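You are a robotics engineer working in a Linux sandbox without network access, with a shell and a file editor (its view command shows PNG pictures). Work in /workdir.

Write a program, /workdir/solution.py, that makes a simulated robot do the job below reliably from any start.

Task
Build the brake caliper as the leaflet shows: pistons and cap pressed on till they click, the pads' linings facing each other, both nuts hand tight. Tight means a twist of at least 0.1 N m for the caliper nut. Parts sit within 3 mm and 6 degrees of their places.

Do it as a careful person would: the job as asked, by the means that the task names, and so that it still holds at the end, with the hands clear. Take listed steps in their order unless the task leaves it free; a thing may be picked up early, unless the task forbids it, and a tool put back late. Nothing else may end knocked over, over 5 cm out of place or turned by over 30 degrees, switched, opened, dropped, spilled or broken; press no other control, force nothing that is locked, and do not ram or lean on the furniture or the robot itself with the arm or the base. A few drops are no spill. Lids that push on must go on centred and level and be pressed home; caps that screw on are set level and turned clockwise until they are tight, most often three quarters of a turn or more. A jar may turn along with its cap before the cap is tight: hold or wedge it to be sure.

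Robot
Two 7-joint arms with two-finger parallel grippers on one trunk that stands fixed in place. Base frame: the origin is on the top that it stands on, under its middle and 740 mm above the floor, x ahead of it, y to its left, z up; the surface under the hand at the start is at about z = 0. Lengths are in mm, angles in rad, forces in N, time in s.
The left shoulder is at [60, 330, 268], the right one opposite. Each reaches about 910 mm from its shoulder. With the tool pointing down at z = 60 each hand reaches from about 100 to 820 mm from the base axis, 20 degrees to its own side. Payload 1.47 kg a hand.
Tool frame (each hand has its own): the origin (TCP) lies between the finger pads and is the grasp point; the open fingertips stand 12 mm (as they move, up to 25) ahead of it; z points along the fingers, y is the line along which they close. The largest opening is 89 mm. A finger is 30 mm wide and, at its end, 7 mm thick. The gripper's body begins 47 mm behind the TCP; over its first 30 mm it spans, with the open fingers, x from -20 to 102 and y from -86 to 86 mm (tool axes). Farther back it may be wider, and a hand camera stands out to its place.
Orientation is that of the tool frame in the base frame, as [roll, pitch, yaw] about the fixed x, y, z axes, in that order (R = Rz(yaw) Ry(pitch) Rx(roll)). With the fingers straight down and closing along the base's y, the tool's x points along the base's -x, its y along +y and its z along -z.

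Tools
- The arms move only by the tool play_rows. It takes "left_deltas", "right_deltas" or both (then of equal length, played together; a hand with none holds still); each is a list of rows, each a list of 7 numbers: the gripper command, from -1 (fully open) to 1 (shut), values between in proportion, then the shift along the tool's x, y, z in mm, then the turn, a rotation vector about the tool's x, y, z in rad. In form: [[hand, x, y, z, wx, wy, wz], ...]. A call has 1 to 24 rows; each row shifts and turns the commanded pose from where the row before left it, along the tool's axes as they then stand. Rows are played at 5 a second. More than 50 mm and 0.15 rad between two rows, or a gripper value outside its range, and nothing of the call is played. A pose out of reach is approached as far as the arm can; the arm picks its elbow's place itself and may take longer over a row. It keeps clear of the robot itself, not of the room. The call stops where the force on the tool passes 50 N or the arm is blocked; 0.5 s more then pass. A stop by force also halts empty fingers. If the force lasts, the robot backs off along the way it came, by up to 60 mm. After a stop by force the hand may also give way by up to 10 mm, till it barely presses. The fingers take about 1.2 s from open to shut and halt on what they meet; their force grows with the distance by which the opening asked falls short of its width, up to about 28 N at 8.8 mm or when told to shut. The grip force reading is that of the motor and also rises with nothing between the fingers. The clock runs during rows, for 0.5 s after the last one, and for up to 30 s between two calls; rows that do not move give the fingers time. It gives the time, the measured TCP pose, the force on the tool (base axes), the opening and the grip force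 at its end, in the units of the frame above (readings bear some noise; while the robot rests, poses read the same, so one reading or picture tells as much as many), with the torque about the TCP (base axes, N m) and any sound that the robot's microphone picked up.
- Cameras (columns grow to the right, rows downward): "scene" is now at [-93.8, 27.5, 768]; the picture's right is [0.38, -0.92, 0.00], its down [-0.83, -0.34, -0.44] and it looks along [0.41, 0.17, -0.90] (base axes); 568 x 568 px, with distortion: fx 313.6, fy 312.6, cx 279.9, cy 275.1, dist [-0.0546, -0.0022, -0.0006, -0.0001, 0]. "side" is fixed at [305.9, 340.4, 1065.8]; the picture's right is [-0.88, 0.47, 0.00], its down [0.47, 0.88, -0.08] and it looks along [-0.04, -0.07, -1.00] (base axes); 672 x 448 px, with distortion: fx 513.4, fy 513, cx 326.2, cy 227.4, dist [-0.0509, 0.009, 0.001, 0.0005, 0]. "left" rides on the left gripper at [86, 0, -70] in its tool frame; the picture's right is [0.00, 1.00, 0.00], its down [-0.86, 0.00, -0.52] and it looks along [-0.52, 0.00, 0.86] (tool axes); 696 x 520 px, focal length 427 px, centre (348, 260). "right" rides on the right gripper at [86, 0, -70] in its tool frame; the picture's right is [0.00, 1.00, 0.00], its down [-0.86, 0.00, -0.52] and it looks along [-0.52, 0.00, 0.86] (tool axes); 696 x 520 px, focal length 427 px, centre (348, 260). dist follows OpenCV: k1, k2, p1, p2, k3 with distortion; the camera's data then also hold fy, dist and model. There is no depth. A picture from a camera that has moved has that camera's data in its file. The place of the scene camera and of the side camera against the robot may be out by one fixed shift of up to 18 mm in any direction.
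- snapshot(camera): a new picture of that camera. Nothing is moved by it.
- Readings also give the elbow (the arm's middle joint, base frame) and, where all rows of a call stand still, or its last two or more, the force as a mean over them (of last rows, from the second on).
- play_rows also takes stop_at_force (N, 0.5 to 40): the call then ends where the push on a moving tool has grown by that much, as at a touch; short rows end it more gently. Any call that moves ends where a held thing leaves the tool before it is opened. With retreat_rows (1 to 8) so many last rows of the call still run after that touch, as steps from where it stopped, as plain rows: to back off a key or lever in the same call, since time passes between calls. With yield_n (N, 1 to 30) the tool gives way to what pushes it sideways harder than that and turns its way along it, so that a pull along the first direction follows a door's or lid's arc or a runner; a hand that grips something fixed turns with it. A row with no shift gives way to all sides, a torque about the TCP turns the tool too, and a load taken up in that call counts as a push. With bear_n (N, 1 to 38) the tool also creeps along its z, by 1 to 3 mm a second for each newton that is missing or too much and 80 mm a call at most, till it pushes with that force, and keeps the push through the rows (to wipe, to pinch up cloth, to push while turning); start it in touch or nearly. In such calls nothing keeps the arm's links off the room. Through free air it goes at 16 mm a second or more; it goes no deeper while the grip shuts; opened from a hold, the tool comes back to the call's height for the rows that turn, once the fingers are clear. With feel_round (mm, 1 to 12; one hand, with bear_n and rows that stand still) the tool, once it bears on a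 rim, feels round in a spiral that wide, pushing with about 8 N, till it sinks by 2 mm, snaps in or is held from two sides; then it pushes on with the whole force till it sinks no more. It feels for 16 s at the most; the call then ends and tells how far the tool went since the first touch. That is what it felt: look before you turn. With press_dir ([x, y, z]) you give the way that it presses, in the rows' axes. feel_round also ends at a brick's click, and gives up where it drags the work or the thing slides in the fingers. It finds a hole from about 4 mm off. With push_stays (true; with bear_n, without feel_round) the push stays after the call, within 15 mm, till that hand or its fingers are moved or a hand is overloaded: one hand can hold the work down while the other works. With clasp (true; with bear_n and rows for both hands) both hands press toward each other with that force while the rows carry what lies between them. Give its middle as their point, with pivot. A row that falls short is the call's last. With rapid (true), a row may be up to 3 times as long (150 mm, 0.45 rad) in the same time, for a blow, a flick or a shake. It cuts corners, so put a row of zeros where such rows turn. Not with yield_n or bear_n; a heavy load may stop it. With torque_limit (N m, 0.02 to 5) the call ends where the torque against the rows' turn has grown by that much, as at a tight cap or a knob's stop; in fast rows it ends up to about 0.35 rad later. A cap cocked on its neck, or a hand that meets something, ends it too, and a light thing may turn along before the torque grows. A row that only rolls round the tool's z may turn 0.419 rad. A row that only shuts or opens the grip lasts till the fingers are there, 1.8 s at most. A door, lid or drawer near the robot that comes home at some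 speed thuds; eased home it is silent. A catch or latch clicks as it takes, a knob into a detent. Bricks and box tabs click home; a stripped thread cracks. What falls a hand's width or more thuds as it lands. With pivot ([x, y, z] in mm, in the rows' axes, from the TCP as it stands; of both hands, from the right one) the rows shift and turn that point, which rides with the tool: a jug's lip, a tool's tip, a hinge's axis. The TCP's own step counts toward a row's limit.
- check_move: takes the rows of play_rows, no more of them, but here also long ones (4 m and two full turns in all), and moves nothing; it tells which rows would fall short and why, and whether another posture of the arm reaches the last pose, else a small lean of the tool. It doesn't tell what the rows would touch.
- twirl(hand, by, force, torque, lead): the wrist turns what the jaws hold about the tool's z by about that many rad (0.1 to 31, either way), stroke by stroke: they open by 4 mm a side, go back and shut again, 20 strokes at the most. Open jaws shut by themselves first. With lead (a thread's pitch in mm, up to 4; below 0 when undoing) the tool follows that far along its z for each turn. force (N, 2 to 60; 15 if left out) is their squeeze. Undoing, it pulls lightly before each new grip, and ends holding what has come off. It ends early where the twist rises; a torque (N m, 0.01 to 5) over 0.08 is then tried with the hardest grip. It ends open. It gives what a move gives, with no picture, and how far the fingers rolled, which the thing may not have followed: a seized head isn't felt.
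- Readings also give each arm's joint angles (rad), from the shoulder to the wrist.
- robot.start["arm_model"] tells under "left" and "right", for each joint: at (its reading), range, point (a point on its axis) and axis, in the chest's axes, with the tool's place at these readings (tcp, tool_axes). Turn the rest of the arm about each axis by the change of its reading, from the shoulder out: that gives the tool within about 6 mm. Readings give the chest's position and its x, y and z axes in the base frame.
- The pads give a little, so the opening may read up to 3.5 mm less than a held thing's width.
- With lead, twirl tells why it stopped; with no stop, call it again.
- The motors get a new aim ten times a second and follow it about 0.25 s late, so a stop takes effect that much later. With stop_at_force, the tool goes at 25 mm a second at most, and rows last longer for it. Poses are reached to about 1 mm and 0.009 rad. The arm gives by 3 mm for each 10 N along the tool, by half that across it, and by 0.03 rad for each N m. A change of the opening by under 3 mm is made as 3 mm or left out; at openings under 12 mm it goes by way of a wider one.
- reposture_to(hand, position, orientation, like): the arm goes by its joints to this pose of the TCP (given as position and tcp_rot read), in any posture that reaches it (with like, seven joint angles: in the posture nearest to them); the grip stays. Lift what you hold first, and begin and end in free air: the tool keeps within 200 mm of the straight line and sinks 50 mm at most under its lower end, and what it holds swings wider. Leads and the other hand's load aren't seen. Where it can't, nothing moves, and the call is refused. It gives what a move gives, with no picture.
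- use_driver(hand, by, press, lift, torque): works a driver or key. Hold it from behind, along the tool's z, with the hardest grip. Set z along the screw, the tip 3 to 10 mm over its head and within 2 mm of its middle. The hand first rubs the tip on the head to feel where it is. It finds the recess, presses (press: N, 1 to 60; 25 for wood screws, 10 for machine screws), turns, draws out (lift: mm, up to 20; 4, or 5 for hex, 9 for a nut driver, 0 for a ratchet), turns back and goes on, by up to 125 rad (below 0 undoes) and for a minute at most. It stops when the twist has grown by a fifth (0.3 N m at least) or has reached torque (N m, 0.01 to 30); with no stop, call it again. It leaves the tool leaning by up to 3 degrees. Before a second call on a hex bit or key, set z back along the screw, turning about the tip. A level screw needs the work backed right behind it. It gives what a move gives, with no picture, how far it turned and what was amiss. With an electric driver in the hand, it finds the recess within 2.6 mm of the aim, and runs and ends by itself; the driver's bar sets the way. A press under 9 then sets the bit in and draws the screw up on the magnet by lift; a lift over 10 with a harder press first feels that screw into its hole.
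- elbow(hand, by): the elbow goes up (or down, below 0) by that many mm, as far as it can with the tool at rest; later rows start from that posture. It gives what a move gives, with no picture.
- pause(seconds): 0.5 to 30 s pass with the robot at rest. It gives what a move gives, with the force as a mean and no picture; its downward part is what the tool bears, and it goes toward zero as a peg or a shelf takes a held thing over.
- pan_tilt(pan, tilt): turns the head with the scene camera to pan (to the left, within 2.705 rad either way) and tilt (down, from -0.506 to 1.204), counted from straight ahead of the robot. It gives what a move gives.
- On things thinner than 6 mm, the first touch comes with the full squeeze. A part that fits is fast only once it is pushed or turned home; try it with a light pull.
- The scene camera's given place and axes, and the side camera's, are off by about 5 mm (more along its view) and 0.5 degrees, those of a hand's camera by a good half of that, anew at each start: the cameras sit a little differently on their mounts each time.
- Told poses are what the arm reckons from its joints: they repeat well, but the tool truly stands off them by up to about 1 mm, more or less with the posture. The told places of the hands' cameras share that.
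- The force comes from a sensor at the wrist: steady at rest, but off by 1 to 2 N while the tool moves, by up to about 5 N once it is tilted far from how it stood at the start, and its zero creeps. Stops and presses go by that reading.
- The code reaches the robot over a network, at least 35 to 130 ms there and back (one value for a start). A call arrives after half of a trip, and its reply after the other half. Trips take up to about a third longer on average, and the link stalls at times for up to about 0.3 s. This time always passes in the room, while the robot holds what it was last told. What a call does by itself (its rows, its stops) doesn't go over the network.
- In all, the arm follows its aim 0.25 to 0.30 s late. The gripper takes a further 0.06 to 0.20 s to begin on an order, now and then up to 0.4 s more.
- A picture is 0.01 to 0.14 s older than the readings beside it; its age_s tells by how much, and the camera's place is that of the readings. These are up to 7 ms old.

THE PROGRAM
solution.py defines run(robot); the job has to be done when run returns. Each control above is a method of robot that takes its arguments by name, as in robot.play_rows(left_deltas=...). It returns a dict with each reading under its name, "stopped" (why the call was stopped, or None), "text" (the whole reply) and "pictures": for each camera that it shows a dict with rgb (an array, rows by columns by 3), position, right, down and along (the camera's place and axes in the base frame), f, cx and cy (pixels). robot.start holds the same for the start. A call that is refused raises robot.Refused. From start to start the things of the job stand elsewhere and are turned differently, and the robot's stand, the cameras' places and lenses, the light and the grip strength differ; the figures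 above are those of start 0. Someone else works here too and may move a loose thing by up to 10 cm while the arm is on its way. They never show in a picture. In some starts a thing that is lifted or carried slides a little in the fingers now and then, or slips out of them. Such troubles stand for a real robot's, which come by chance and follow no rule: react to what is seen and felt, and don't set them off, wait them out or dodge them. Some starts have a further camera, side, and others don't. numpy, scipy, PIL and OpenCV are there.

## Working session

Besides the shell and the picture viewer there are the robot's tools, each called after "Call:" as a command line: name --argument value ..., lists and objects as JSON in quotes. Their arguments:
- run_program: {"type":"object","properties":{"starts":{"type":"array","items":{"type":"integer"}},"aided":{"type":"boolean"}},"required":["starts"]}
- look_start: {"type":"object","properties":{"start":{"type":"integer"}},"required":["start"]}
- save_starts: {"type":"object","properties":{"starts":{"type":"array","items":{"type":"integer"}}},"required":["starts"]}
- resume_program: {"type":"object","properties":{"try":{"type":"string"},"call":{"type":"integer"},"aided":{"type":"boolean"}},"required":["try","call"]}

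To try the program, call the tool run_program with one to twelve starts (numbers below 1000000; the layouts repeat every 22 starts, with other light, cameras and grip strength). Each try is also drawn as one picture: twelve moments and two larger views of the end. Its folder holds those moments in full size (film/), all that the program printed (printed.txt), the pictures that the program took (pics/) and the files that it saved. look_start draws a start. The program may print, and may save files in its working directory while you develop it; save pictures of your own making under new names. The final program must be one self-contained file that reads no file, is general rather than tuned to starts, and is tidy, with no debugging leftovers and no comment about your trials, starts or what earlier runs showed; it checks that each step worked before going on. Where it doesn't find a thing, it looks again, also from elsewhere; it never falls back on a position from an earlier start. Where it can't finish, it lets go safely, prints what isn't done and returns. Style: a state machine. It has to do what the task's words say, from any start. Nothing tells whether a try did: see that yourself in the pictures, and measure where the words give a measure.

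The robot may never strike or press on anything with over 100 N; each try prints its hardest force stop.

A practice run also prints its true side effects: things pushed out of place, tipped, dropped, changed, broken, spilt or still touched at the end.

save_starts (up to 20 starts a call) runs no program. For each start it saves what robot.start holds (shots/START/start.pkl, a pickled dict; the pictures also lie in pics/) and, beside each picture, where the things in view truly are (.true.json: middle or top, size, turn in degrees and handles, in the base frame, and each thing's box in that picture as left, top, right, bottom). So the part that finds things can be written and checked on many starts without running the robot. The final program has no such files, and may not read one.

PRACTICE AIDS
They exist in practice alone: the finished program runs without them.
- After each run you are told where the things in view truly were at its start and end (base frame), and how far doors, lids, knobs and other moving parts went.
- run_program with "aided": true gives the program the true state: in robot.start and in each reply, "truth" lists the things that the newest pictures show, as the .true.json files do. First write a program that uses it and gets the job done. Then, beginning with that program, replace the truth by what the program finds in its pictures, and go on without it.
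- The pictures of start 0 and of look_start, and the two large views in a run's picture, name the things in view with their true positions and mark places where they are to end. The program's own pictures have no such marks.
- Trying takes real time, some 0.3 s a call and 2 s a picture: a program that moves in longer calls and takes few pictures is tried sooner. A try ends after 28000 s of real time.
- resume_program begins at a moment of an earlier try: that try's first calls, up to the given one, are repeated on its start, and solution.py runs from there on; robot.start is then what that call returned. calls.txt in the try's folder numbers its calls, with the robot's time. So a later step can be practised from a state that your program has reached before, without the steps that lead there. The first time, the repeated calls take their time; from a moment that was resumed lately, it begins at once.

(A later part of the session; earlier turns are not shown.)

```bash
cd /workdir; cat dev/src/a_geom.py dev/src/e_kin.py dev/src/g_arm.py
```

```text
import itertools
from copy import copy
from dataclasses import dataclass, field, replace

import cv2
import numpy as np
from scipy.spatial import ConvexHull
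from scipy.spatial.transform import Rotation

# --------------------------------------------------------------------------- geometry

X, Y, Z = np.eye(3)
PI = np.pi


def frame(rotation=None, position=(0, 0, 0)):
    pose = np.eye(4)
    if rotation is not None:
        pose[:3, :3] = rotation
    pose[:3, 3] = position
    return pose


def shift(x=0.0, y=0.0, z=0.0):
    return frame(position=(x, y, z))


def turn(vector):
    return frame(cv2.Rodrigues(np.asarray(vector, float))[0])


def rotvec(pose):
    return Rotation.from_matrix(pose[..., :3, :3]).as_rotvec()


def inverse(pose):
    return frame(pose[:3, :3].T, -pose[:3, :3].T @ pose[:3, 3])


def apply(pose, points):
    return np.asarray(points, float) @ pose[:3, :3].T + pose[:3, 3]


def nudged(pose, step):
    """The pose shifted by step[:3] and turned about its origin by step[3:], in its parent's axes."""
    return frame(turn(step[3:])[:3, :3] @ pose[:3, :3], pose[:3, 3] + step[:3])


def difference(pose, reference):
    """The step that nudges the reference onto the pose."""
    return np.r_[pose[:3, 3] - reference[:3, 3], rotvec(pose[:3, :3] @ reference[:3, :3].T)]


def norm(vectors):
    return np.sqrt(np.einsum("...i,...i", vectors, vectors))


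def unit(vectors):
    vectors = np.asarray(vectors, float)
    return vectors / np.maximum(norm(vectors), 1e-9)[..., None]


def angle_between(a, b):
    return float(np.arctan2(norm(np.cross(a, b)), np.dot(a, b)))


def aligning(a, b):
    """The smallest turn that takes direction a to direction b."""
    axis = np.cross(a, b)
    if norm(axis) < 1e-9:
        axis = np.cross(a, X if abs(a[0]) < 0.9 else Y)
    return turn(unit(axis) * angle_between(a, b))


def heading(vector):
    return float(np.arctan2(vector[1], vector[0]))


def circle(radius, centre=(0, 0), corners=48):
    angles = np.arange(corners) * 2 * PI / corners
    return np.c_[np.cos(angles), np.sin(angles)] * radius + centre


def hull(*point_sets):
    points = np.vstack(point_sets).astype(float)
    return points[ConvexHull(points).vertices]


def rectangle(x0, x1, y0, y1, rounding=0.0):
    corners = itertools.product((x0 + rounding, x1 - rounding), (y0 + rounding, y1 - rounding))
    return hull(*[circle(rounding, corner, 24) for corner in corners])


class Layer:
    """A convex outline with round holes, drawn out from z0 to z1.

    `edges` names what shows in a picture: t(op rim), b(ottom rim), s(ides).
    """

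    CELL = 0.25
    BORDER = 12.0

    def __init__(self, outline, z0, z1, holes=(), edges="tbs"):
        self.outline, self.z0, self.z1, self.holes, self.edges = outline, z0, z1, holes, edges
        self.corners = np.vstack([np.c_[outline, np.full(len(outline), z)] for z in (z0, z1)])
        self.cell = max(self.CELL, np.ptp(outline, axis=0).max() / 600)
        self.corner = outline.min(0) - self.BORDER
        columns, rows = np.ceil((outline.max(0) + self.BORDER - self.corner) / self.cell).astype(int)
        mask = np.zeros((rows, columns), np.uint8)
        for contour, value in [(outline, 1)] + [(hole, 0) for hole in holes]:
            cv2.fillPoly(mask, [np.round((contour - self.corner) / self.cell * 16).astype(np.int32)], value, shift=4)
        outside, inside = (cv2.distanceTransform(m, cv2.DIST_L2, 5) for m in (1 - mask, mask))
        self.map = (outside - inside) * self.cell

    def across(self, points):
        cells = (points[..., :2] - self.corner) / self.cell
        kept = np.clip(cells, 0, np.array(self.map.shape[::-1]) - 1)
        index = (kept + 0.5).astype(int)
        return self.map[index[..., 1], index[..., 0]] + norm(cells - kept) * self.cell

    def distance(self, points):
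        across = self.across(points)
        along = np.maximum(self.z0 - points[..., 2], points[..., 2] - self.z1)
        return np.where((across > 0) & (along > 0), np.hypot(across, along), np.maximum(across, along))

    def edge_samples(self, spacing):
        """Rows of point, tangent and the normals of the two faces that meet there."""
        rows = []
        for contour in [self.outline] + [hole[::-1] for hole in self.holes]:
            sides = np.roll(contour, -1, 0) - contour
            tangents = np.c_[unit(sides), np.zeros(len(sides))]
            normals = np.cross(tangents, Z)
            ends = np.cumsum(norm(sides))
            count = max(16, int(ends[-1] / spacing))
            for at in (np.arange(count) + 0.5) * ends[-1] / count:
                i = np.searchsorted(ends, at)
                point = contour[i] + sides[i] - tangents[i, :2] * (ends[i] - at)
                for letter, z, face in (("t", self.z1, Z), ("b", self.z0, -Z)):
                    if letter in self.edges:
                        rows.append([[*point, z], tangents[i], normals[i], face])
            if contour is self.outline and "s" in self.edges:
                count = int((self.z1 - self.z0) / spacing)
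                for i, k in itertools.product(range(len(contour)), range(count)):
                    z = self.z0 + (k + 0.5) * (self.z1 - self.z0) / count
                    rows.append([[*contour[i], z], Z, normals[i], normals[i - 1]])
        return np.array(rows).reshape(-1, 4, 3)


class Shape:
    """A solid made of layers; `lines` are layers whose rims show as thin bright lines on it."""

    RAY_STEPS = np.array([0.8, 1.5, 2.5, 4, 6, 8.5, 11.5, 15, 19, 24, 30, 37, 45, 55, 70])

    def __init__(self, layers, spacing=2.0, lines=()):
        self.layers = layers
        corners = np.vstack([layer.corners for layer in layers])
        self.corners = corners[ConvexHull(corners).vertices]
        self.centre = (corners.min(0) + corners.max(0)) / 2
        self.radius = norm(corners - self.centre).max()
        self.cell = max(0.3, self.radius / 170)
        self.grid_corner = corners.min(0) - self.cell
        xs, ys, zs = (np.arange(low, high + 2 * self.cell, self.cell) for low, high in zip(self.grid_corner, corners.max(0)))
        self.solid = np.zeros((len(xs), len(ys), len(zs)), bool)
        for layer in layers:
            inside = layer.across(np.dstack(np.meshgrid(xs, ys, indexing="ij"))) < -0.8 * self.cell
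            self.solid[:, :, (zs > layer.z0 + 0.6 * self.cell) & (zs < layer.z1 - 0.6 * self.cell)] |= inside[..., None]
        samples = [layer.edge_samples(spacing) for layer in [*layers, *lines]]
        self.is_line = np.concatenate([np.full(len(rows), i >= len(layers)) for i, rows in enumerate(samples)])
        self.points, self.tangents, self.face_a, self.face_b = np.vstack(samples).transpose(1, 0, 2)
        self.is_crease = (self.face_a * self.face_b).sum(1) < 0.7
        beside = 0.7 * (self.face_a - self.face_b)
        protrudes = np.minimum(*(self.distance(self.points + k * beside) for k in (1, -1))) > -0.5
        self.keep(self.is_line | ~self.is_crease | protrudes)

    def keep(self, chosen):
        for name in ("points", "tangents", "face_a", "face_b", "is_line", "is_crease"):
            setattr(self, name, getattr(self, name)[chosen])

    def distance(self, points):
        return np.min([layer.distance(points) for layer in self.layers], axis=0)

    def hides(self, points, eye):
        """Which points lie behind the solid as seen from the eye (all in its own frame)."""
        along = points[:, None] + unit(eye - points)[:, None] * self.RAY_STEPS[:, None]
        cells = np.clip((along - self.grid_corner) / self.cell + 0.5, 0, np.array(self.solid.shape) - 1).astype(int)
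        return self.solid[cells[..., 0], cells[..., 1], cells[..., 2]].any(1)

    def visible(self, eye, outline_only=False):
        """Indices of the edge samples that show from the eye."""
        sight = eye - self.points
        front_a, front_b = (sight * self.face_a).sum(1) > 0, (sight * self.face_b).sum(1) > 0
        shown = front_a != front_b
        if not outline_only:
            shown |= self.is_crease & front_a
        index = np.flatnonzero(shown)
        return index[~self.hides((self.points + 0.15 * (self.face_a + self.face_b))[index], eye)]


# --------------------------------------------------------------------------- the arms' kinematics

WIDEST = 88.9
GIVE = 0.15  # mm that the tool gives sideways for each newton
UPPER_ARM, FOREARM, WRIST = np.array([52.5, 0, 293]), np.array([-77.5, 0, 342.5]), np.array([-76, 0, 247])
DOWN = turn(PI * Y)


def beads(*balls, step=1.0):
    """Fills a chain of balls (x, y, z, radius) with more of them, `step` radii apart."""
    balls = np.array(balls, float)
    chain = [balls[:1]]
    for a, b in zip(balls, balls[1:]):
        chain.append(np.linspace(a, b, int(np.ceil(norm(b[:3] - a[:3]) / (step * min(a[3], b[3])))) + 1)[1:])
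    return np.vstack(chain)


LINK_BALLS = [
    beads((0, 0, -250, 47), (0, 0, -30, 48), (0, -15, 0, 48)),
    beads((0, 62, 0, 48), (0, 72, 90, 38), (0, 0, 175, 48), step=1.4),
    beads((-52.5, 0, -100, 46), (-48, 5, -45, 46), (0, 18, 0, 47), step=1.6),
    beads((0, -75, 0, 42), (-65, -70, 45, 40), (-77.5, 0, 100, 46), (-77.5, 0, 190, 44), step=1.2),
    beads((0, 0, -160, 42), (0, -60, -85, 27), (0, -62, 0, 34), step=1.8),
    beads((0, 0, 0, 36), (-76, 0, 8, 42), (-76, 0, 85, 42)),
]
HEAD_BALLS = np.vstack([beads((0, 0, 10, 46), (0, 0, 70, 46)), beads((45, 0, 105, 32), (-50, 10, 130, 45)),
                        beads((-15, 0, 140, 32), (-140, 0, 700, 32), step=1.5), [(-130, 0, 800, 150)]])


def finger_length(gap):
    """How far the fingertips stand ahead of the TCP: they swing forward as they close."""
    return np.sqrt(55.0 ** 2 - (gap / 2 - 9.0) ** 2) - 29.7


def hand_balls(gap):
    """The hand as balls in the tool frame: the bulky ones, and the fine ones of the fingers."""
    half, tip = gap / 2, finger_length(gap)
    bulky = [(92, 0, -83, 23), (55, 0, -112, 14), (-42, 0, -103, 26)]
    fine = []
    for side in (1, -1):
        bulky += [(0, 24 * side, -79, 34), (0, 18 * side, -125, 39), (0, side * (44 + 0.75 * half), -45 - 0.55 * half, 14)]
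        fine += [(x, side * (half + 3.4), tip - z, 3.4) for x in np.linspace(-12.6, 12.6, 7) for z in (3.4, 9, 16, 25, 36)]
        fine += [(x, side * (half + 10), tip - z, 5) for x in (-3.5, 3.5) for z in (14, 22, 31)]
        fine += [(0, side * (half + 12), tip - 43, 11), (0, side * (half + 26), tip - 59, 11)]
    return np.array(bulky, float), np.array(fine, float)


def finger_balls(gap):
    """A few coarse balls that cover the fingers."""
    return [(0, side * (gap / 2 + out), finger_length(gap) - back, 18) for side in SIDES for out, back in ((3, 11), (12, 38))]


def about(axis, angles):
    """A stack of turns about y (1) or z (2)."""
    i, j = (axis + 1) % 3, (axis + 2) % 3
    turns = np.zeros((len(angles), 3, 3))
    turns[:, axis, axis] = 1
    turns[:, i, i] = turns[:, j, j] = np.cos(angles)
    turns[:, j, i] = np.sin(angles)
    turns[:, i, j] = -turns[:, j, i]
    return turns


def placed_balls(rotations, origins, balls):
    centres = balls[:, :3] @ rotations.transpose(0, 2, 1) + origins[:, None]
    return np.concatenate([centres, np.broadcast_to(balls[:, 3:], centres.shape[:2] + (1,))], 2)


def gap_between(a, b):
    """The least distance between two sets of balls, for each entry of a stack."""
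    square = (a[..., :3] ** 2).sum(-1)[..., :, None] + (b[..., :3] ** 2).sum(-1)[..., None, :] \
        - 2 * a[..., :3] @ np.swapaxes(b[..., :3], -1, -2)
    return (np.sqrt(np.maximum(square, 0)) - a[..., :, None, 3] - b[..., None, :, 3]).min((-1, -2))


def gap_to_bases(balls):
    """The least distance to the zone round the arms' bases that the robot keeps the fingers out of."""
    x, y, z, radii = np.moveaxis(balls, -1, 0)
    return (np.maximum(np.hypot(x - 78, np.abs(y) - 330) - 69.5, np.abs(z - 63) - 31.5) - radii).min(-1)


class Chain:
    """One arm's joints and links. Postures are stacks of seven joint readings."""

    def __init__(self, model, chest):
        self.mirror = np.sign(model["axis"][0][2])
        self.signs = np.array([self.mirror, 1] * 3 + [self.mirror])
        self.shoulder = np.add(model["point"][0], chest)
        self.low, self.high = np.array(model["range"]).T
        self.link_balls = [balls * [1, self.mirror, 1, 1] for balls in LINK_BALLS]

    def links(self, postures):
        """Axes and origin of each link; the last is the tool."""
        angles = np.atleast_2d(postures) * self.signs + [0, 0, 0, 0, 0, 0, PI]
        axes = list(itertools.accumulate((about(2 - i % 2, angles[:, i]) for i in range(7)), np.matmul))
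        shoulder = np.tile(self.shoulder, (len(angles), 1))
        elbow = shoulder + axes[2] @ UPPER_ARM
        wrist = elbow + axes[3] @ FOREARM
        return axes, [shoulder, shoulder, elbow, elbow, wrist, wrist, wrist + axes[5] @ WRIST]

    def tool(self, posture):
        axes, origins = self.links(posture)
        return frame(axes[6][0], origins[6][0])

    def balls(self, postures, *on_tool):
        """The balls of each link, then those of each set that rides on the tool."""
        axes, origins = self.links(postures)
        return [placed_balls(axes[min(i, 6)], origins[min(i, 6)], balls)
                for i, balls in enumerate([*self.link_balls, *on_tool])]

    def headroom(self, postures):
        return np.minimum(postures - self.low, self.high - postures)

    def postures_for(self, pose):
        """Postures all along the arm's self-motion that put the tool at the pose without winding round behind."""
        q7 = np.linspace(self.low[6], self.high[6], 700)
        hand = pose[:3, :3] @ about(2, -q7 - PI)
        back = np.einsum("nji,nj->ni", hand, self.shoulder - pose[:3, 3] + hand @ WRIST)
        a, b = norm(UPPER_ARM), norm(FOREARM)
        found = []
        with np.errstate(invalid="ignore"):
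            q4 = angle_between(UPPER_ARM, FOREARM) + np.arccos((norm(back) ** 2 - a * a - b * b) / (2 * a * b))
            folded = -FOREARM - about(1, -q4) @ UPPER_ARM
            roll = np.arcsin(-back[:, 1] / folded[:, 0])
            for q5 in (roll, PI - roll):
                q6 = np.arctan2(folded[:, 0] * np.cos(q5), folded[:, 2]) - np.arctan2(back[:, 0], back[:, 2])
                upper = hand @ about(1, -q6) @ about(2, -q5) @ about(1, -q4)
                q1, q3 = np.arctan2(upper[:, 1, 2], upper[:, 0, 2]), np.arctan2(upper[:, 2, 1], -upper[:, 2, 0])
                q2 = np.arccos(upper[:, 2, 2])
                found += [np.c_[q1, q2, q3, q4, q5, q6, q7], np.c_[q1 + PI, -q2, q3 + PI, q4, q5, q6, q7]]
            found = ((np.vstack(found) + PI) % (2 * PI) - PI) * self.signs
            found = found[(self.headroom(found) > 0.05).all(1) & (np.abs(found[:, 0] + found[:, 2]) < PI)]
        return found[np.unique(np.round(found[:, [0, 2, 4]] / 0.35), axis=0, return_index=True)[1]]

    def follow(self, postures, pose):
        """Where each posture gets to if the tool moves on to the pose by the least joint motion, and its miss."""
        postures = np.array(postures, ndmin=2)
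< truncated lines 336-382 >
...              if self.clearance(placed_balls(tool[None, :3, :3], origins, balls), ignored).min() < margin:
                    return False
        return True

    def all(self, *kinds):
        return [thing for thing in self.things if thing.kind in kinds]

    def floor(self, kind, point):
        """The height at which a thing of the kind is likely to rest at a point: on the table, a board or its rails."""
        if kind.wobble < 0.01:
            return 0.0
        boards = self.all(PAD_BOARD, PARTS_BOARD, BODY)
        ring = np.c_[circle(15, point[:2]), np.full(48, 15)]
        if kind in FLAT_PARTS and any(board.distance(ring).min() < 0 for board in boards):
            return 2 * BOARD_TOP
        return max((board.shape.layers[0].z1 for board in boards if board.distance([*point[:2], 4]) < 0), default=0.0)


class Rig:
    """The robot with its newest readings."""

    def __init__(self, robot):
        self.robot, self.reading, self.room = robot, robot.start, Room()
        self.chance = np.random.default_rng(0)
        self.arms = [Arm(self, name) for name in ("left", "right")]

    def call(self, control, **arguments):
        self.reading = getattr(self.robot, control)(**arguments)
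        return self.reading


class Arm(Chain):
    EFFORT = np.array([1.0, 1.0, 0.8, 0.8, 0.6, 0.6, 0.3])

    def __init__(self, rig, name):
        super().__init__(rig.reading["arm_model"][name], rig.reading["chest position"])
        self.rig, self.room, self.name = rig, rig.room, name
        self.aim, self.command = self.pose, -1.0
        self.load = self.grasp = None
        self.refused = []
        self.mount = camera_mount(rig.reading["pictures"][name])

    @property
    def other(self):
        return next(arm for arm in self.rig.arms if arm is not self)

    @property
    def parked(self):
        """A posture out of the other arm's way; the right arm swings out as far as the wall allows."""
        if self.name == "left":
            return np.array([-2.2, -0.1, 0, 2.1, 0, 1.14, 0])
        return np.array([np.interp(self.room.right, (-720, -520), (-0.4, 0.05)), -0.6, 0, 2.2, 0, 1.54, 0])

    def read(self, quantity):
        return np.array(self.rig.reading[f"{self.name}_{quantity}"], float)

    @property
    def pose(self):
        return frame(Rotation.from_euler("xyz", self.read("tcp_rot")).as_matrix(), self.read("position"))

    @property
    def posture(self):
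        return self.read("joint angles")

    @property
    def gap(self):
        return float(np.clip(self.read("finger_gap"), 0, WIDEST))

    def grasp_balls(self, *gaps):
        """Coarse balls in the tool frame for the fingers at these openings and for what they hold."""
        load = [(*point, 3) for point in apply(self.grasp, self.load.shape.points[::15])] if self.load else []
        return np.array([ball for gap in gaps for ball in finger_balls(gap)] + load)

    def spare(self, postures, other_posture, gap, hand_margin=15.0):
        """By how many mm each posture keeps all safety distances."""
        postures = np.atleast_2d(postures)
        *links, bulky, fine, fingers = self.balls(postures, *hand_balls(gap), self.grasp_balls(gap))
        hand, inner = np.hstack([bulky, fingers]), np.hstack(links[:3])
        foreign = np.hstack(self.other.balls(other_posture, hand_balls(WIDEST)[0], self.other.grasp_balls(0, WIDEST)))
        return np.min([gap_between(links[3], np.hstack(links[:2])) * 3 - 140,
                       gap_between(links[4], inner) - 34,
                       gap_between(np.hstack([links[5], hand]), inner) - 25,
                       gap_between(bulky, np.hstack(links[3:5])) * 2 - 30,
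                       gap_to_bases(fine) * 6,
                       gap_between(np.hstack([*links[2:], hand]), foreign) - 28,
                       gap_between(np.hstack(links[2:]), HEAD_BALLS) - 30,
                       gap_between(hand, HEAD_BALLS) - 8,
                       self.room.clearance(np.hstack(links[1:]), [self.load]) - 22,
                       self.room.clearance(hand, [self.load]) - hand_margin,
                       self.headroom(postures).min(1) * 200 - 10,
                       *(self.effort(postures, posture) * 60 - 24 for posture in self.refused)], axis=0)

    def effort(self, a, b):
        return norm((a - b) * self.EFFORT)

    def posture_for(self, poses, gap=WIDEST, start=None):
        """The best posture at the first pose from which the tool can go on through the others, and its cost."""
        first = postures = self.postures_for(poses[0])
        spare = np.full(len(first), 25.0)
        for index, pose in enumerate(poses):
            if len(first) == 0:
                break
            postures, miss = self.follow(postures, pose)
            spare = np.minimum(spare, self.spare(postures, self.other.parked, gap, -100 if index else 15))
            kept = (spare > 0) & (miss < 1)
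            first, postures, spare = first[kept], postures[kept], spare[kept]
        if len(first) == 0:
            return None, np.inf
        costs = self.effort(first, self.posture if start is None else start) + self.effort(first, postures)
        costs += np.interp(spare, (0, 8, 25), (6, 0.7, 0)) + 2 * (first[:, 5] < 0)
        return first[costs.argmin()], costs.min()

    def route_to(self, goal):
        """Postures that lead clear of everything to the goal: two random trees grow till they meet."""
        ends, chance = np.array([self.posture, goal]), self.rig.chance
        cramped = self.spare(ends, self.other.posture, self.gap) - 2

        def advance(a, b):
            line = np.linspace(a, b, int(np.abs(b - a).max() / 0.035) + 2)
            from_ends = 40 * np.abs(line[:, None] - ends).max(2)
            spare = self.spare(line, self.other.posture, self.gap, 15 + from_ends.min(1, initial=25))
            clear = spare > (cramped + from_ends).min(1, initial=3)
            return clear.all(), b if clear.all() else line[int(clear.argmin() * 0.8)]

        def grow(tree, target):
            branch = tree[self.effort(np.array([path[-1] for path in tree]), target).argmin()]
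            arrived, end = advance(branch[-1], target)
            tree.append([*branch, end])
            return arrived

        def divided(path, longest):
            return [posture for a, b in zip(path, path[1:]) for posture in np.linspace(a, b, int(self.effort(a, b) / longest) + 2)[1:]]

        def shortened(path):
            kept, path = path[:1], divided(path, 0.3)
            while path:
                farthest = next((i for i in range(len(path) - 1, 0, -1) if advance(kept[-1], path[i])[0]), 0)
                kept, path = [*kept, path[farthest]], path[farthest + 1:]
            return kept

        def nearly_straight(a, b):
            middle = (a + b) / 2
            bulge = self.tool(middle) - (self.tool(a) + self.tool(b)) / 2
            return [b] if norm(bulge[:3, 3]) < 15 else nearly_straight(a, middle) + nearly_straight(middle, b)

        trees = [[[end]] for end in ends]
        for attempt in range(6000):
            one, other = trees[::1 if attempt % 2 else -1]
            spread = min(0.04 * attempt, 1.2) * chance.uniform(0.2, 1)
            target = ends[0] + (ends[1] - ends[0]) * chance.random() + chance.normal(0, spread, 7)
            grow(one, np.clip(target, self.low, self.high))
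            if grow(other, one[-1][-1]):
                path = divided(shortened(shortened(trees[1][-1] + trees[0][-1][-2::-1])[::-1]), 0.9)
                return [posture for a, b in zip([ends[0], *path], path) for posture in nearly_straight(a, b)]
        self.refused.append(goal)
        raise Setback(f"no clear way for the {self.name} arm")

    def level_route_to(self, goal):
        """Postures that carry a load straight to the goal, as low as is clear, if there are such."""
        start, end, shares = self.pose, self.tool(goal), np.linspace(0, 1, 25)
        for arch in (0, 20, 40, 60):
            route = np.linspace(self.posture, goal, len(shares))
            for posture, share in zip(route, shares):
                tool, between = self.tool(posture), start + share * (end - start)
                axes = aligning(tool[:3, 2], between[:3, 2]) @ tool
                posture[:] = self.follow(posture, frame(axes[:3, :3], between[:3, 3] + arch * np.sin(PI * share) * Z))[0]
            smooth = np.abs(np.diff(route, axis=0)).max() < 0.2 and np.abs(np.diff(route, 2, axis=0)).max() < 0.012
            if smooth and self.spare(route[1:-1], self.other.posture, self.gap).min() > 0:
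                return list(route[6::6])
        return None

    def call(self, control, **arguments):
        reply = self.rig.call(control, **arguments)
        if self.load and ("left the tool" in (reply["stopped"] or "") or self.gap < 3):
            part, self.load = self.load, None
            part.pose = self.pose @ self.grasp
            raise Setback(f"the {part.kind.name} slipped out of the fingers")
        return reply

    def swing(self, posture):
        """Goes straight to a nearby posture; a step that the robot refuses is made in halves."""
        pose = self.tool(posture)
        try:
            reply = self.call("reposture_to", hand=self.name, position=pose[:3, 3].tolist(), like=posture.tolist(),
                              orientation=Rotation.from_matrix(pose[:3, :3]).as_euler("xyz").tolist())
        except self.rig.robot.Refused:
            if self.effort(self.posture, posture) < 0.2:
                self.refused.append(posture)
                raise
            halfway = (self.posture + posture) / 2
            self.swing(halfway)
            if self.effort(self.posture, halfway) > 0.5 * self.effort(halfway, posture):
                raise
            return self.swing(posture)
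        self.aim = pose
        if reply["stopped"]:
            raise Setback(reply["stopped"])

    def travel(self, goal):
        for posture in (self.load and self.level_route_to(goal)) or self.route_to(goal):
            self.swing(posture)

    def park(self):
        if self.effort(self.posture, self.parked) > 0.2:
            self.travel(self.parked)

    def reach(self, poses):
        """Brings the tool to the first pose, in a posture from which it can go on through the others."""
        posture, _ = self.posture_for(poses, self.gap)
        if posture is None:
            raise Setback(f"out of the {self.name} arm's reach")
        self.other.park()
        self.travel(posture)

    def rows_to(self, pose, step):
        change = difference(inverse(self.aim) @ pose, np.eye(4))
        count = int(max(norm(change[:3]) / step, norm(change[3:]) / 0.12)) + 1
        return [[self.command, *turn(-change[3:] * i / count)[:3, :3] @ change[:3] / count, *change[3:] / count]
                for i in range(count)]

    def play(self, rows, **options):
        for first in range(0, len(rows), 24):
            part = np.array(rows[first:first + 24], float).tolist()
            reply = self.call("play_rows", **{f"{self.name}_deltas": part}, **options)
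            if reply["stopped"]:
                break
        return reply

    def move(self, pose, step, **options):
        """Moves the tool straight to the pose and tells whether it was stopped on the way."""
        reply = self.play(self.rows_to(pose, step), **options)
        stopped, off = reply["stopped"], norm(difference(self.pose, pose) * [1, 1, 1, 100, 100, 100])
        self.aim = self.pose if stopped or off > 2 else pose
        if off > 4 and "out of reach" in reply["text"]:
            self.refused.append(self.posture)
            raise Setback(f"the {self.name} arm falls short")
        return bool(stopped)

    def glide(self, pose, step=10.0):
        """Moves the tool straight to the pose through what should be free air."""
        if self.move(pose, step):
            raise Setback(self.rig.reading["stopped"])

    def rise(self, height):
        self.glide(shift(z=height) @ self.aim)

    def feel_round(self):
        self.play(self.still(10), bear_n=8, feel_round=5, press_dir=(-self.pose[2, :3]).tolist())
        self.aim = self.pose

    def tap_round(self):
        """Tries the places round about with light taps, till the held part goes a little way in, and looks how it sits."""
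        rim = self.pose
        for offset in np.vstack([(0, 0), circle(1.2, corners=6), circle(2.3, corners=10)]):
            self.glide(shift(z=rim[2, 3] + 2 - self.aim[2, 3]) @ self.aim)
            self.glide(shift(*offset, 2) @ rim)
            self.move(shift(*offset, -3) @ rim, 1.2, stop_at_force=4)
            if self.pose[2, 3] < rim[2, 3] - 2:
                break
        self.look()

    def lower_load(self, height, beyond, seek=None):
        """Lowers the held part to a height, or so far beyond till it touches; on a rim `seek` finds the way in.

        Gives the distance that is left.
        """
        def left():
            return (self.pose @ self.grasp)[2, 3] - height

        before = np.inf
        while 1.0 < left() < before - 1.5:
            before = left()
            self.move(shift(z=-before - beyond) @ self.aim, 1.2, stop_at_force=4)
            if left() < SEATED:
                break
            if seek:
                seek()
        return left()

    def unload(self):
        """Lowers a held part onto whatever lies below it, so that it can be let go."""
        self.aim = self.pose
        try:
            if self.load:
                self.lower_load(0, 0)
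        finally:
            self.load = None

    def withdraw(self):
        """Lifts the hand clear of the things on the table, and opens it if it is empty."""
        self.aim = self.pose
        if not self.load and self.command > -1:
            self.open_to(self.gap + 6)
        if self.pose[2, 3] < 160:
            self.play(self.rows_to(shift(z=min(170 - self.pose[2, 3], 50)) @ self.aim, 8))
            self.aim = self.pose

    def still(self, count=1):
        return [[self.command, 0, 0, 0, 0, 0, 0]] * count

    def open_to(self, gap):
        self.command = float(np.clip(1 - 2 * gap / WIDEST, -1, 1))
        return self.play(self.still())

    def look(self):
        self.call("pause", seconds=0.5)
        picture = self.rig.robot.snapshot(camera=self.name)["pictures"][self.name]
        view = View(picture, self.pose @ self.mount)
        for finger in finger_corners(self.gap):
            view.blank(apply(self.pose, finger))
        if self.load:
            bodies = [replace(body, pose=inverse(self.pose) @ body.pose) for body in self.room.all(BODY)]
            self.grasp = grasp_seen(View(picture, self.mount), self.load.shape, self.grasp, bodies)
            view.blank(apply(self.pose @ self.grasp, self.load.shape.corners))
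        return view

    def look_from(self, posture):
        self.other.park()
        self.travel(posture)
        if not self.load and self.command > -1:
            self.open_to(WIDEST)
        return self.look()
```

```bash
cd /workdir; tail -20 dev/src/e_kin.py; head -45 dev/src/g_arm.py; cat dev/src/f_camera.py
```

```text
                found += [np.c_[q1, q2, q3, q4, q5, q6, q7], np.c_[q1 + PI, -q2, q3 + PI, q4, q5, q6, q7]]
            found = ((np.vstack(found) + PI) % (2 * PI) - PI) * self.signs
            found = found[(self.headroom(found) > 0.05).all(1) & (np.abs(found[:, 0] + found[:, 2]) < PI)]
        return found[np.unique(np.round(found[:, [0, 2, 4]] / 0.35), axis=0, return_index=True)[1]]

    def follow(self, postures, pose):
        """Where each posture gets to if the tool moves on to the pose by the least joint motion, and its miss."""
        postures = np.array(postures, ndmin=2)
        for _ in range(40):
            axes, origins = self.links(postures)
            miss = np.c_[(pose[:3, 3] - origins[6]) / 300, rotvec(pose[:3, :3] @ axes[6].transpose(0, 2, 1))]
            if np.median(norm(miss)) < 1e-4:
                break
            joints = np.stack([axes[i][:, :, 2 - i % 2] * self.signs[i] for i in range(7)], 1)
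            levers = origins[6][:, None] - np.stack([origins[i] for i in (0, 0, 0, 2, 4, 4, 6)], 1)
            jacobian = np.concatenate([np.cross(joints, levers) / 300, joints], 2)
            miss *= np.minimum(1, 0.15 / np.maximum(norm(miss), 1e-9))[:, None]
            gram = jacobian.transpose(0, 2, 1) @ jacobian + 1e-3 * np.eye(6)
            postures += (jacobian @ np.linalg.solve(gram, miss[..., None]))[..., 0]
        return postures, norm(miss) * 300


# --------------------------------------------------------------------------- moving the arms

SEATED = 2.3


class Setback(Exception):
    """A step did not work; it may be tried again."""


class Room:
    """What the arms have to keep clear of: the things on the table, the walls and the shelf overhead."""

    def __init__(self):
        unseen = Shape([Layer(rectangle(130, 700, -700, 700), 0, 150), Layer(rectangle(400, 700, -200, 700), 0, 255)], 100)
        self.things = [Thing(Kind("unseen table", unseen, any_colour, 0, []), np.eye(4))]
        self.back, self.right = 635.0, -480.0

    def clearance(self, balls, ignored=()):
        centres, radii = balls[..., :3], balls[..., 3]
        x, y, z = np.moveaxis(centres, -1, 0)
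        gaps = np.minimum.reduce([z, self.back - x, y - self.right, np.maximum(self.back - 270 - x, 710 - z)]) - radii
        for thing in self.things:
            near = norm(centres - thing.centre) - thing.shape.radius - radii < 50
            if thing not in ignored and near.any():
                gaps[near] = np.minimum(gaps[near], thing.distance(centres[near]) - radii[near])
        return gaps.min(-1)

    def admits(self, tool, gaps, ignored):
        """Whether a hand can come straight down to the pose and work there with these openings."""
        for gap in gaps:
            for balls, margin in zip(hand_balls(gap), (6.0, 0.3)):
                origins = tool[:3, 3] + np.outer((0, 8, 18, 30), Z)
                if self.clearance(placed_balls(tool[None, :3, :3], origins, balls), ignored).min() < margin:
                    return False
        return True

    def all(self, *kinds):
        return [thing for thing in self.things if thing.kind in kinds]

    def floor(self, kind, point):
        """The height at which a thing of the kind is likely to rest at a point: on the table, a board or its rails."""
        if kind.wobble < 0.01:
            return 0.0


# --------------------------------------------------------------------------- the hand cameras

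NOMINAL_MOUNT = shift(86, 0, -70) @ turn(-0.5433 * Y) @ turn(PI / 2 * Z)
FINGERTIP_POSE = frame(np.array([Z, X, Y]).T)


def fingertip_shape():
    """The tips of the open fingers, with only those edges that the camera sees against the background."""
    layers = []
    for side in SIDES:
        layers += [Layer(rectangle(-26, 10.97, -14.6, 14.6, 2.94), *sorted((44.4 * side, 46.4 * side)), edges="tb"),
                   Layer(rectangle(-27, 12.27, -16, 16, 4.2), *sorted((46.4 * side, 51.2 * side)))]
    shape = Shape(layers, 1.0)
    mirrored_eye = 2 * shape.points - apply(inverse(FINGERTIP_POSE), NOMINAL_MOUNT[:3, 3])
    near_tip = shape.points[:, 0] > np.where(np.abs(shape.points[:, 2]) > 48, 0, -22)
    shape.keep(near_tip & ~shape.hides(shape.points, mirrored_eye))
    return shape


def camera_mount(picture):
    """Where a hand camera truly sits in the tool frame, told by where it sees the open fingers."""
    view, tips = View(picture, NOMINAL_MOUNT), fingertip_shape()
    axes = NOMINAL_MOUNT[:3, :3]
    slides = {depth: slide(view, tips, shift(*axes[:, 2] * depth) @ FINGERTIP_POSE, 45, outline_only=True)
              for depth in range(-16, 17)}
    depth = max(slides, key=lambda key: slides[key][0])
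    pose = shift(*axes @ [*slides[depth][1] / view.scale_at(5 * Z + axes[:, 2] * depth), depth]) @ FINGERTIP_POSE
    pose = fit([view], tips, pose, [4, 4, 4, 0.01, 0.01, 0.01], outline_only=True)
    return FINGERTIP_POSE @ inverse(pose) @ NOMINAL_MOUNT


def finger_corners(gap):
    """Corners, in the tool frame, of convex pieces that cover the fingers."""
    half, tip = gap / 2, finger_length(gap)
    blade = [(15.2, -0.5, 0.8), (16.6, 1.5, -0.5), (16.6, 7.5, -0.5), (15.2, -0.5, 42), (16.6, 8, 42), (9, 20, 22)]
    links = [(9, 20, 22), (12, -1, 40), (14, 42, 48), (20, -half, 85), (20, 50, 85)]
    return [np.array([(x * edge, side * (half + out), tip - back) for x, out, back in piece for edge in SIDES])
            for piece in (blade, links) for side in SIDES]


def grasp_seen(view, shape, grasp, others):
    """The pose of a held part in the tool frame; it may have slid or swivelled between the jaws.

    Only a wide part also shows by its size how far it is from the camera.
    """
    def merit(pose):
        return likeness(view, shape, pose, others)[0] - norm(difference(pose, grasp) * [0.05, 0, 0.008, 0, 0.4, 0])

    def fitted(pose, slack=0.15):
        return fit([view], shape, pose, [slack, 0.15, 1.5, 0.01, 0.04, 0.02], others=others)

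    starts = [nudged(grasp, np.array([x, 0, z, 0, pitch, 0]))
              for x, z, pitch in itertools.product((0, -3, 3), np.arange(-9, 14, 1.5), (0, -0.12, 0.12))]
    best = max(map(fitted, [grasp, *sorted(starts, key=merit)[-8:]]), key=merit)
    return fitted(best, 1.5) if np.ptp(shape.corners[:, 1]) > 30 else best
```

```bash
cd /workdir; cat dev/src/j_plan.py
```

```text
# --------------------------------------------------------------------------- choosing views, grasps and places

@dataclass
class Grip:
    """Where the jaws take a part, and how far behind their tips that point lies.

    `faces` are the turns about its z at which it offers that width, `twins` those that leave it looking the same.
    Where room is short the jaws may take it `spare` mm higher up, or `sideways` mm off their middle.
    A `roll` (a rotation vector) turns them away from its z. In a `rough` grip it may shift.
    """

    point: tuple
    width: float
    inset: float
    faces: range
    twins: range
    spare: float = 0.0
    sideways: float = 11.0
    squeezed_to: float = 0.0
    roll: tuple = (0, 0, 0)
    rough: bool = False


ANY_TURN, HALF_TURN, NO_TURN = range(0, 360, 15), range(0, 360, 180), range(1)
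GRIPS = {PISTON: Grip((0, 0, 16), 32, 6, ANY_TURN, ANY_TURN, spare=3),
         PIN: Grip((0, 0, 38), 6.8, 8, ANY_TURN, ANY_TURN),
         LOWER_PAD: Grip((0, -7.4, 2), 37, 2, HALF_TURN, NO_TURN, sideways=0),
         UPPER_PAD: Grip((0, -7.4, 7), 37, 5.5, HALF_TURN, NO_TURN, sideways=0),
         HALF: Grip((0, 0, 12), 56, 8, HALF_TURN, HALF_TURN, spare=7, sideways=0),
         NUT: Grip((0, 0, 7), 13, 4.8, range(0, 360, 60), ANY_TURN),
         CAP: Grip((0, 0, 8), 12.2, 5, ANY_TURN, ANY_TURN, squeezed_to=9.0)}
# These grips serve to move a part that lies awkwardly, not to seat it.
PAD_MAKESHIFTS = [Grip((0, -7.4, 4.4), 37, 3.6, HALF_TURN, NO_TURN), Grip((0, -7.4, 4.4), 76, 3.6, range(90, 360, 180), NO_TURN)]
MAKESHIFTS = {LOWER_PAD: PAD_MAKESHIFTS, UPPER_PAD: PAD_MAKESHIFTS,
              PIN: [replace(GRIPS[PIN], point=(0, 0, z), inset=2.6) for z in (7, 22.5, 38)],
              HALF: [*(replace(GRIPS[HALF], point=(23 * side, 0, 11)) for side in SIDES),
                     *(replace(GRIPS[HALF], point=(46 * side, 0, 11), rough=True) for side in SIDES),
                     Grip((0, 0, 32), 5.5, 4, range(0, 360, 30), NO_TURN, sideways=0, rough=True),
                     *(Grip((26 * side, 0, 12), 24.5, 3, HALF_TURN, NO_TURN, sideways=0, roll=X * PI / 2) for side in SIDES)]}
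MEETING_POINT = (310, 0, 230)
LEANS = np.radians((0, 10, -10, 20, -20, 30, -30, 45, -45))
HOVER = 50.0


@dataclass
class Plan:
    """How a part is taken: `grasp` is its pose in the tool frame.

    If it cannot go straight to its seat, `layover` is where it is set down, or where the other hand takes it by `relay`.
    """

    arm: Arm
    posture: np.ndarray
    grip: Grip
    grasp: np.ndarray
    opening: float
    layover: np.ndarray = None
    relay: "Plan" = None
    returns: int = 0


def cost_of(option):
    return option[0]


def lean_of(tool):
    return angle_between(tool[:3, 2], -Z)


def descent(tool, height=HOVER):
    return [shift(z=height) @ tool, tool]


def thrust(tool):
    return [tool @ shift(z=-2 * HOVER), tool]


def viewpoint(target, bearing, distance, lean):
    """The tool pose at which the hand camera looks at the target from that distance."""
    return shift(*target) @ turn(Z * bearing) @ turn(Y * lean) @ DOWN @ shift(*-apply(NOMINAL_MOUNT, distance * Z))


def viewpoint_pair(arms, target, distance, variant=0):
    """An arm and two of its postures that show the target from different sides."""
    best = np.inf, None, None
    for farther, arm, lean in itertools.product((0, 50, 110), arms, (0.0, 0.3, 0.75)):
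        if best[0] < 2.5 + farther / 25 + 3 * lean:
            continue
        for bearing in np.arange(8) * PI / 4 + 0.3 * variant:
            first, second = (viewpoint(target, bearing + side * 0.6, distance + farther, lean) for side in SIDES)
            posture, cost = arm.posture_for([first])
            if cost < best[0]:
                following, more = arm.posture_for([second], start=posture)
                cost += more + farther / 25 + 3 * lean + 2 * np.cos(bearing - 2.4 * variant) * (variant > 0)
                best = min(best, (cost, arm, [posture, following]), key=cost_of)
    if best[1] is None:
        raise Setback("no way to look at it")
    return best[1:]


def holds(part, grip):
    """Tool poses at which the jaws would hold the part as it lies: (penalty, pose, grip) triples."""
    pose = part.pose @ shift(*grip.point) @ turn(grip.roll)
    axis, flat = pose[:3, 2], part.kind in FLAT_PARTS
    across, stances = unit(np.cross(axis, Z)), []
    if abs(axis[2]) > 0.6 or flat:
        stances += [(-axis * np.copysign(1, axis[2]), pose[:3, :3] @ turn(Z * angle)[:3, 1], raised)
                    for angle in np.radians(grip.faces) for raised in {0, grip.spare}]
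    if abs(axis[2]) < 0.95 and not flat:
        stances += [(-Z, across * side, 0) for side in SIDES]
    if abs(axis[2]) < 0.3 and part.kind in (NUT, CAP):
        stances += [(-Z, np.cross(across, Z) * side, raised) for side in SIDES for raised in (0, 7)]
    skews, offsets = ((0, 20, -20), (11, 7.5, -7.5, -11)) if part.kind is NUT else ((0,), (grip.sideways, -grip.sideways))
    for (down, closing, raised), lean, skew in itertools.product(stances, LEANS, skews):
        jaws = frame(np.c_[np.cross(closing, down), closing, down], pose[:3, 3] - raised * down)
        jaws = jaws @ turn(Z * np.radians(skew)) @ turn(Y * lean)
        low_corner = np.clip(-40 * jaws[2, 0], -grip.sideways, grip.sideways)
        for offset in {low_corner, *offsets}:
            penalty = raised + 15 * (offset != low_corner) + 2 * abs(skew) + grip.rough * (20 + abs(grip.point[0]))
            yield penalty, jaws @ shift(-offset, 0, grip.inset - finger_length(grip.width)), grip


def cornerwise(part, grip):
    """The grip made over for level jaws, which meet a tilted flat part at two of its edges."""
    across = turn(Z * np.radians(grip.faces[0]))[:3, 1]
    slope = np.arctan(part.pose[2, :3] @ across / part.pose[2, 2])
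    thickness = part.shape.layers[0].z1 - part.shape.layers[0].z0
    width, drop = turn(Z * -abs(slope))[:2, :2] @ (grip.width, thickness)
    return replace(grip, width=width, inset=abs(drop) / 2 + 4, spare=0, roll=slope * np.cross(Z, across), rough=True)


def all_holds(part):
    grips = [GRIPS[part.kind], *MAKESHIFTS.get(part.kind, ())]
    if part.kind in FLAT_PARTS and 0.7 < abs(part.pose[2, 2]) < 0.99:
        grips += [cornerwise(part, grip) for grip in grips if not grip.rough and not any(grip.roll)]
    return [hold for grip in grips for hold in holds(part, grip)]


def fouls(part, tool, gap):
    """Whether the open hand would land on the part on its way down."""
    balls = placed_balls(tool[None, :3, :3], tool[:3, 3] + np.outer((0, 8, 18, 30), Z), np.vstack(hand_balls(gap)))
    return (part.distance(balls[..., :3]) - balls[..., 3]).min() < -1.5


def pinches_flange(part, grasp):
    x, y, z = np.abs(apply(grasp, part.shape.points)).T
    return part.kind is NUT and ((x < 14.6) & (y > 7.7) & (z < finger_length(GRIPS[NUT].width) - 1.3)).any()


def pickups(rig, part, options):
    """Those of the holds that an arm can take the part with: (cost, plan) pairs, the cheapest first."""
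    found = []
    for penalty, hold, grip in options:
        for shallower, play in itertools.product((0, 0.3, 0.7, 1, 1.2) if part.kind is NUT else (0, 0.3, 0.7), (16, 8)):
            tool, opening = shift(z=shallower * grip.inset) @ hold, min(grip.width + play, WIDEST)
            if rig.room.admits(tool, (grip.width, opening), [part]) and not fouls(part, tool, opening):
                break
        else:
            continue
        may_wedge_out = abs(part.pose[2, 2]) < 0.6 and abs(part.pose[:3, 2] @ tool[:3, 1]) < 0.5
        for arm in rig.arms:
            posture, cost = arm.posture_for(descent(tool), opening + 1)
            if posture is not None:
                cost += 16 / play + (60 if may_wedge_out else 6) * shallower + penalty / 10
                found.append((cost, Plan(arm, posture, grip, inverse(tool) @ part.pose, opening)))
    return sorted(found, key=cost_of)


def approach(arm, grasp, part, step, body, start=None):
    """How the arm best brings a part so held to its seat: the cost, the seat's twin, and the tool's way."""
    grip, best = GRIPS[part.kind], (np.inf, None, None)
    for angle in np.radians(grip.twins):
        seat = step.seat @ turn(Z * angle)
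        tool = body.pose @ shift(z=step.let_go) @ seat @ inverse(grasp)
        way = descent(tool, step.entry - step.let_go + HOVER)
        if arm.room.admits(tool, (grip.width, grip.width + 10), [part]):
            outlook = abs(tool[:3, 0] @ body.pose[:3, 0]) * (part.kind is PIN)
            best = min(best, (arm.posture_for(way, grip.width + 10, start)[1] + outlook, seat, way), key=cost_of)
    return best


def direct_plan(rig, part, step, body):
    """A grasp with which one arm can take the part and also seat it; the more upright the hand, the better."""
    options, best = [], (np.inf, None)
    for penalty, tool, grip in holds(part, GRIPS[part.kind]):
        lean = 5 * round(np.degrees(lean_of(step.seat @ inverse(part.pose) @ tool)) / 5)
        if lean <= step.most_lean and not pinches_flange(part, inverse(tool) @ part.pose):
            options.append((penalty + lean, tool, grip))
    for penalty, alike in itertools.groupby(sorted(options, key=cost_of), key=cost_of):
        if best[0] > 6 + penalty / 10:
            for cost, plan in pickups(rig, part, alike)[:8]:
                cost += approach(plan.arm, plan.grasp, part, step, body, plan.posture)[0]
                best = min(best, (cost, plan), key=cost_of)
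    return best[1]


def upright_way(arms, point, gap, strokes):
    """An arm and its way down that puts the fingertips on the point, with room to roll by the first stroke that fits."""
    for stroke in strokes:
        options = []
        for arm, bearing in itertools.product(arms, np.arange(12) * PI / 6):
            tool = shift(*point) @ turn(Z * bearing) @ DOWN @ shift(z=-finger_length(gap))
            rolls = [tool @ turn(Z * stroke * share) for share in (0.25, 0.5, -0.25, -0.5) if stroke]
            options.append((arm.posture_for(descent(tool) + rolls, gap)[1], arm, descent(tool) + rolls))
        cost, arm, way = min(options, key=cost_of)
        if cost < np.inf:
            return arm, way
    raise Setback("neither hand can stand upright there")


def free_spots(room, part):
    """Level, empty places where the part could be set down, the handiest first."""
    spots = []
    for place in itertools.product(range(180, 381, 20), range(-460, 500, 20)):
        ring = np.vstack([circle(part.shape.radius * size + more, place, 16) for size, more in ((0.4, 0), (1, 0), (1, 8), (1, 16))])
        floors = {room.floor(NUT, point) for point in ring[-16::2]}
        if len(floors) == 1 and room.clearance(np.c_[ring, np.tile((min(floors) + 5, 0), (len(ring), 1))], [part]) > 4.5:
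            spots.append(np.array([*place, min(floors)]))
    spots.sort(key=lambda spot: norm(spot[:2] - (290, part.centre[1] / 3)))
    kept = []
    for spot in spots:
        if all(norm(spot - other) > 45 for other in [*kept, part.centre]):
            kept.append(spot)
    return kept[:12]


def place_for(plan, part, lying, spots):
    """A pose at one of the spots, tilted like `lying`, in which the arm can leave a part that it holds by the plan."""
    arm, gaps = plan.arm, (plan.grip.width, plan.opening)
    for spot in spots:
        places = [shift(*spot) @ turn(Z * bearing) @ resting(part.shape, frame(lying[:3, :3])) for bearing in np.arange(12) * PI / 6]
        costs = [arm.posture_for(descent(tool), plan.opening, plan.posture)[1] if arm.room.admits(tool, gaps, [part]) else np.inf
                 for tool in places @ inverse(plan.grasp)]
        if min(costs) < np.inf:
            return places[np.argmin(costs)]
    return None


def hands_clash(*plans):
    """Whether two hands would touch as they take the same part, or let it go."""
    swept = []
    for plan in plans:
        tool = inverse(plan.grasp)
        balls = np.vstack([*hand_balls(plan.grip.width), *hand_balls(plan.opening)])
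        swept.append(placed_balls(tool[None, :3, :3], apply(tool, np.outer((2, -15, -30), Z)), balls).reshape(-1, 4))
    return gap_between(*swept) < 10


def handover_plan(rig, part):
    """A grasp of a flat part that lies the wrong way up, and how the other hand takes it over and lays it down aright."""
    if part.kind not in FLAT_PARTS or part.pose[2, 2] > 0.2:
        return None
    upright, spots = Thing(part.kind, np.eye(4)), free_spots(rig.room, part)
    square = [(tool, grip) for penalty, tool, grip in all_holds(upright) if penalty == 0 and lean_of(tool) < 0.01]
    firm = [hold for hold in all_holds(part) if not hold[2].rough]
    for (_, plan), (tool, grip) in itertools.product(pickups(rig, part, firm), square):
        giver, taker = plan.arm, plan.arm.other
        relay, best = Plan(taker, None, grip, inverse(tool), min(grip.width + 16, WIDEST)), np.inf
        for roll in [] if hands_clash(plan, relay) else np.arange(8) * PI / 4:
            offer = shift(*MEETING_POINT) @ turn(X * np.sign(giver.shoulder[1]) * PI / 2) @ turn(Z * roll)
            posture, cost = taker.posture_for(thrust(offer @ plan.grasp @ tool), relay.opening)
            cost += giver.posture_for(thrust(offer)[::-1], plan.opening, plan.posture)[1]
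            if cost < best:
                best, plan.layover, relay.posture = cost, offer @ plan.grasp, posture
        if best < np.inf:
            relay.layover = place_for(relay, part, upright.pose, spots)
        if relay.layover is not None:
            return replace(plan, relay=relay)
    return None


def layover_plan(rig, part):
    """A grasp and a place on the table where the part can be left more upright, or at least within better reach."""
    spots, options = free_spots(rig.room, part), []
    good_enough = max((angle_between(part.pose[:3, 2], Z) - 0.8) * (part.kind not in FLAT_PARTS), 0.01)
    for cost, plan in pickups(rig, part, all_holds(part)):
        options.append((cost + 40, plan, part.pose))
        for pitch in [aligning(plan.grasp[:3, 2], -Z), *(turn(Y * angle) for angle in np.radians(range(-75, 76, 5)))]:
            lying = resting(part.shape, frame((DOWN @ pitch @ plan.grasp)[:3, :3]))
            left_over = angle_between(lying[:3, 2], Z)
            tool = shift(-300) @ lying @ inverse(plan.grasp)
            steady = left_over > 1.3 or not pinches_flange(part, plan.grasp)
            if left_over < good_enough and steady and rig.room.admits(tool, (plan.grip.width, plan.opening), [part]):
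                options.append((cost + 15 * left_over + 2 * lean_of(tool), plan, lying))
    for _, plan, lying in sorted(options, key=cost_of)[:60]:
        place = place_for(plan, part, lying, spots)
        if place is not None:
            return replace(plan, layover=place)
    raise Setback(f"no way to take the {part.kind.name}")
```

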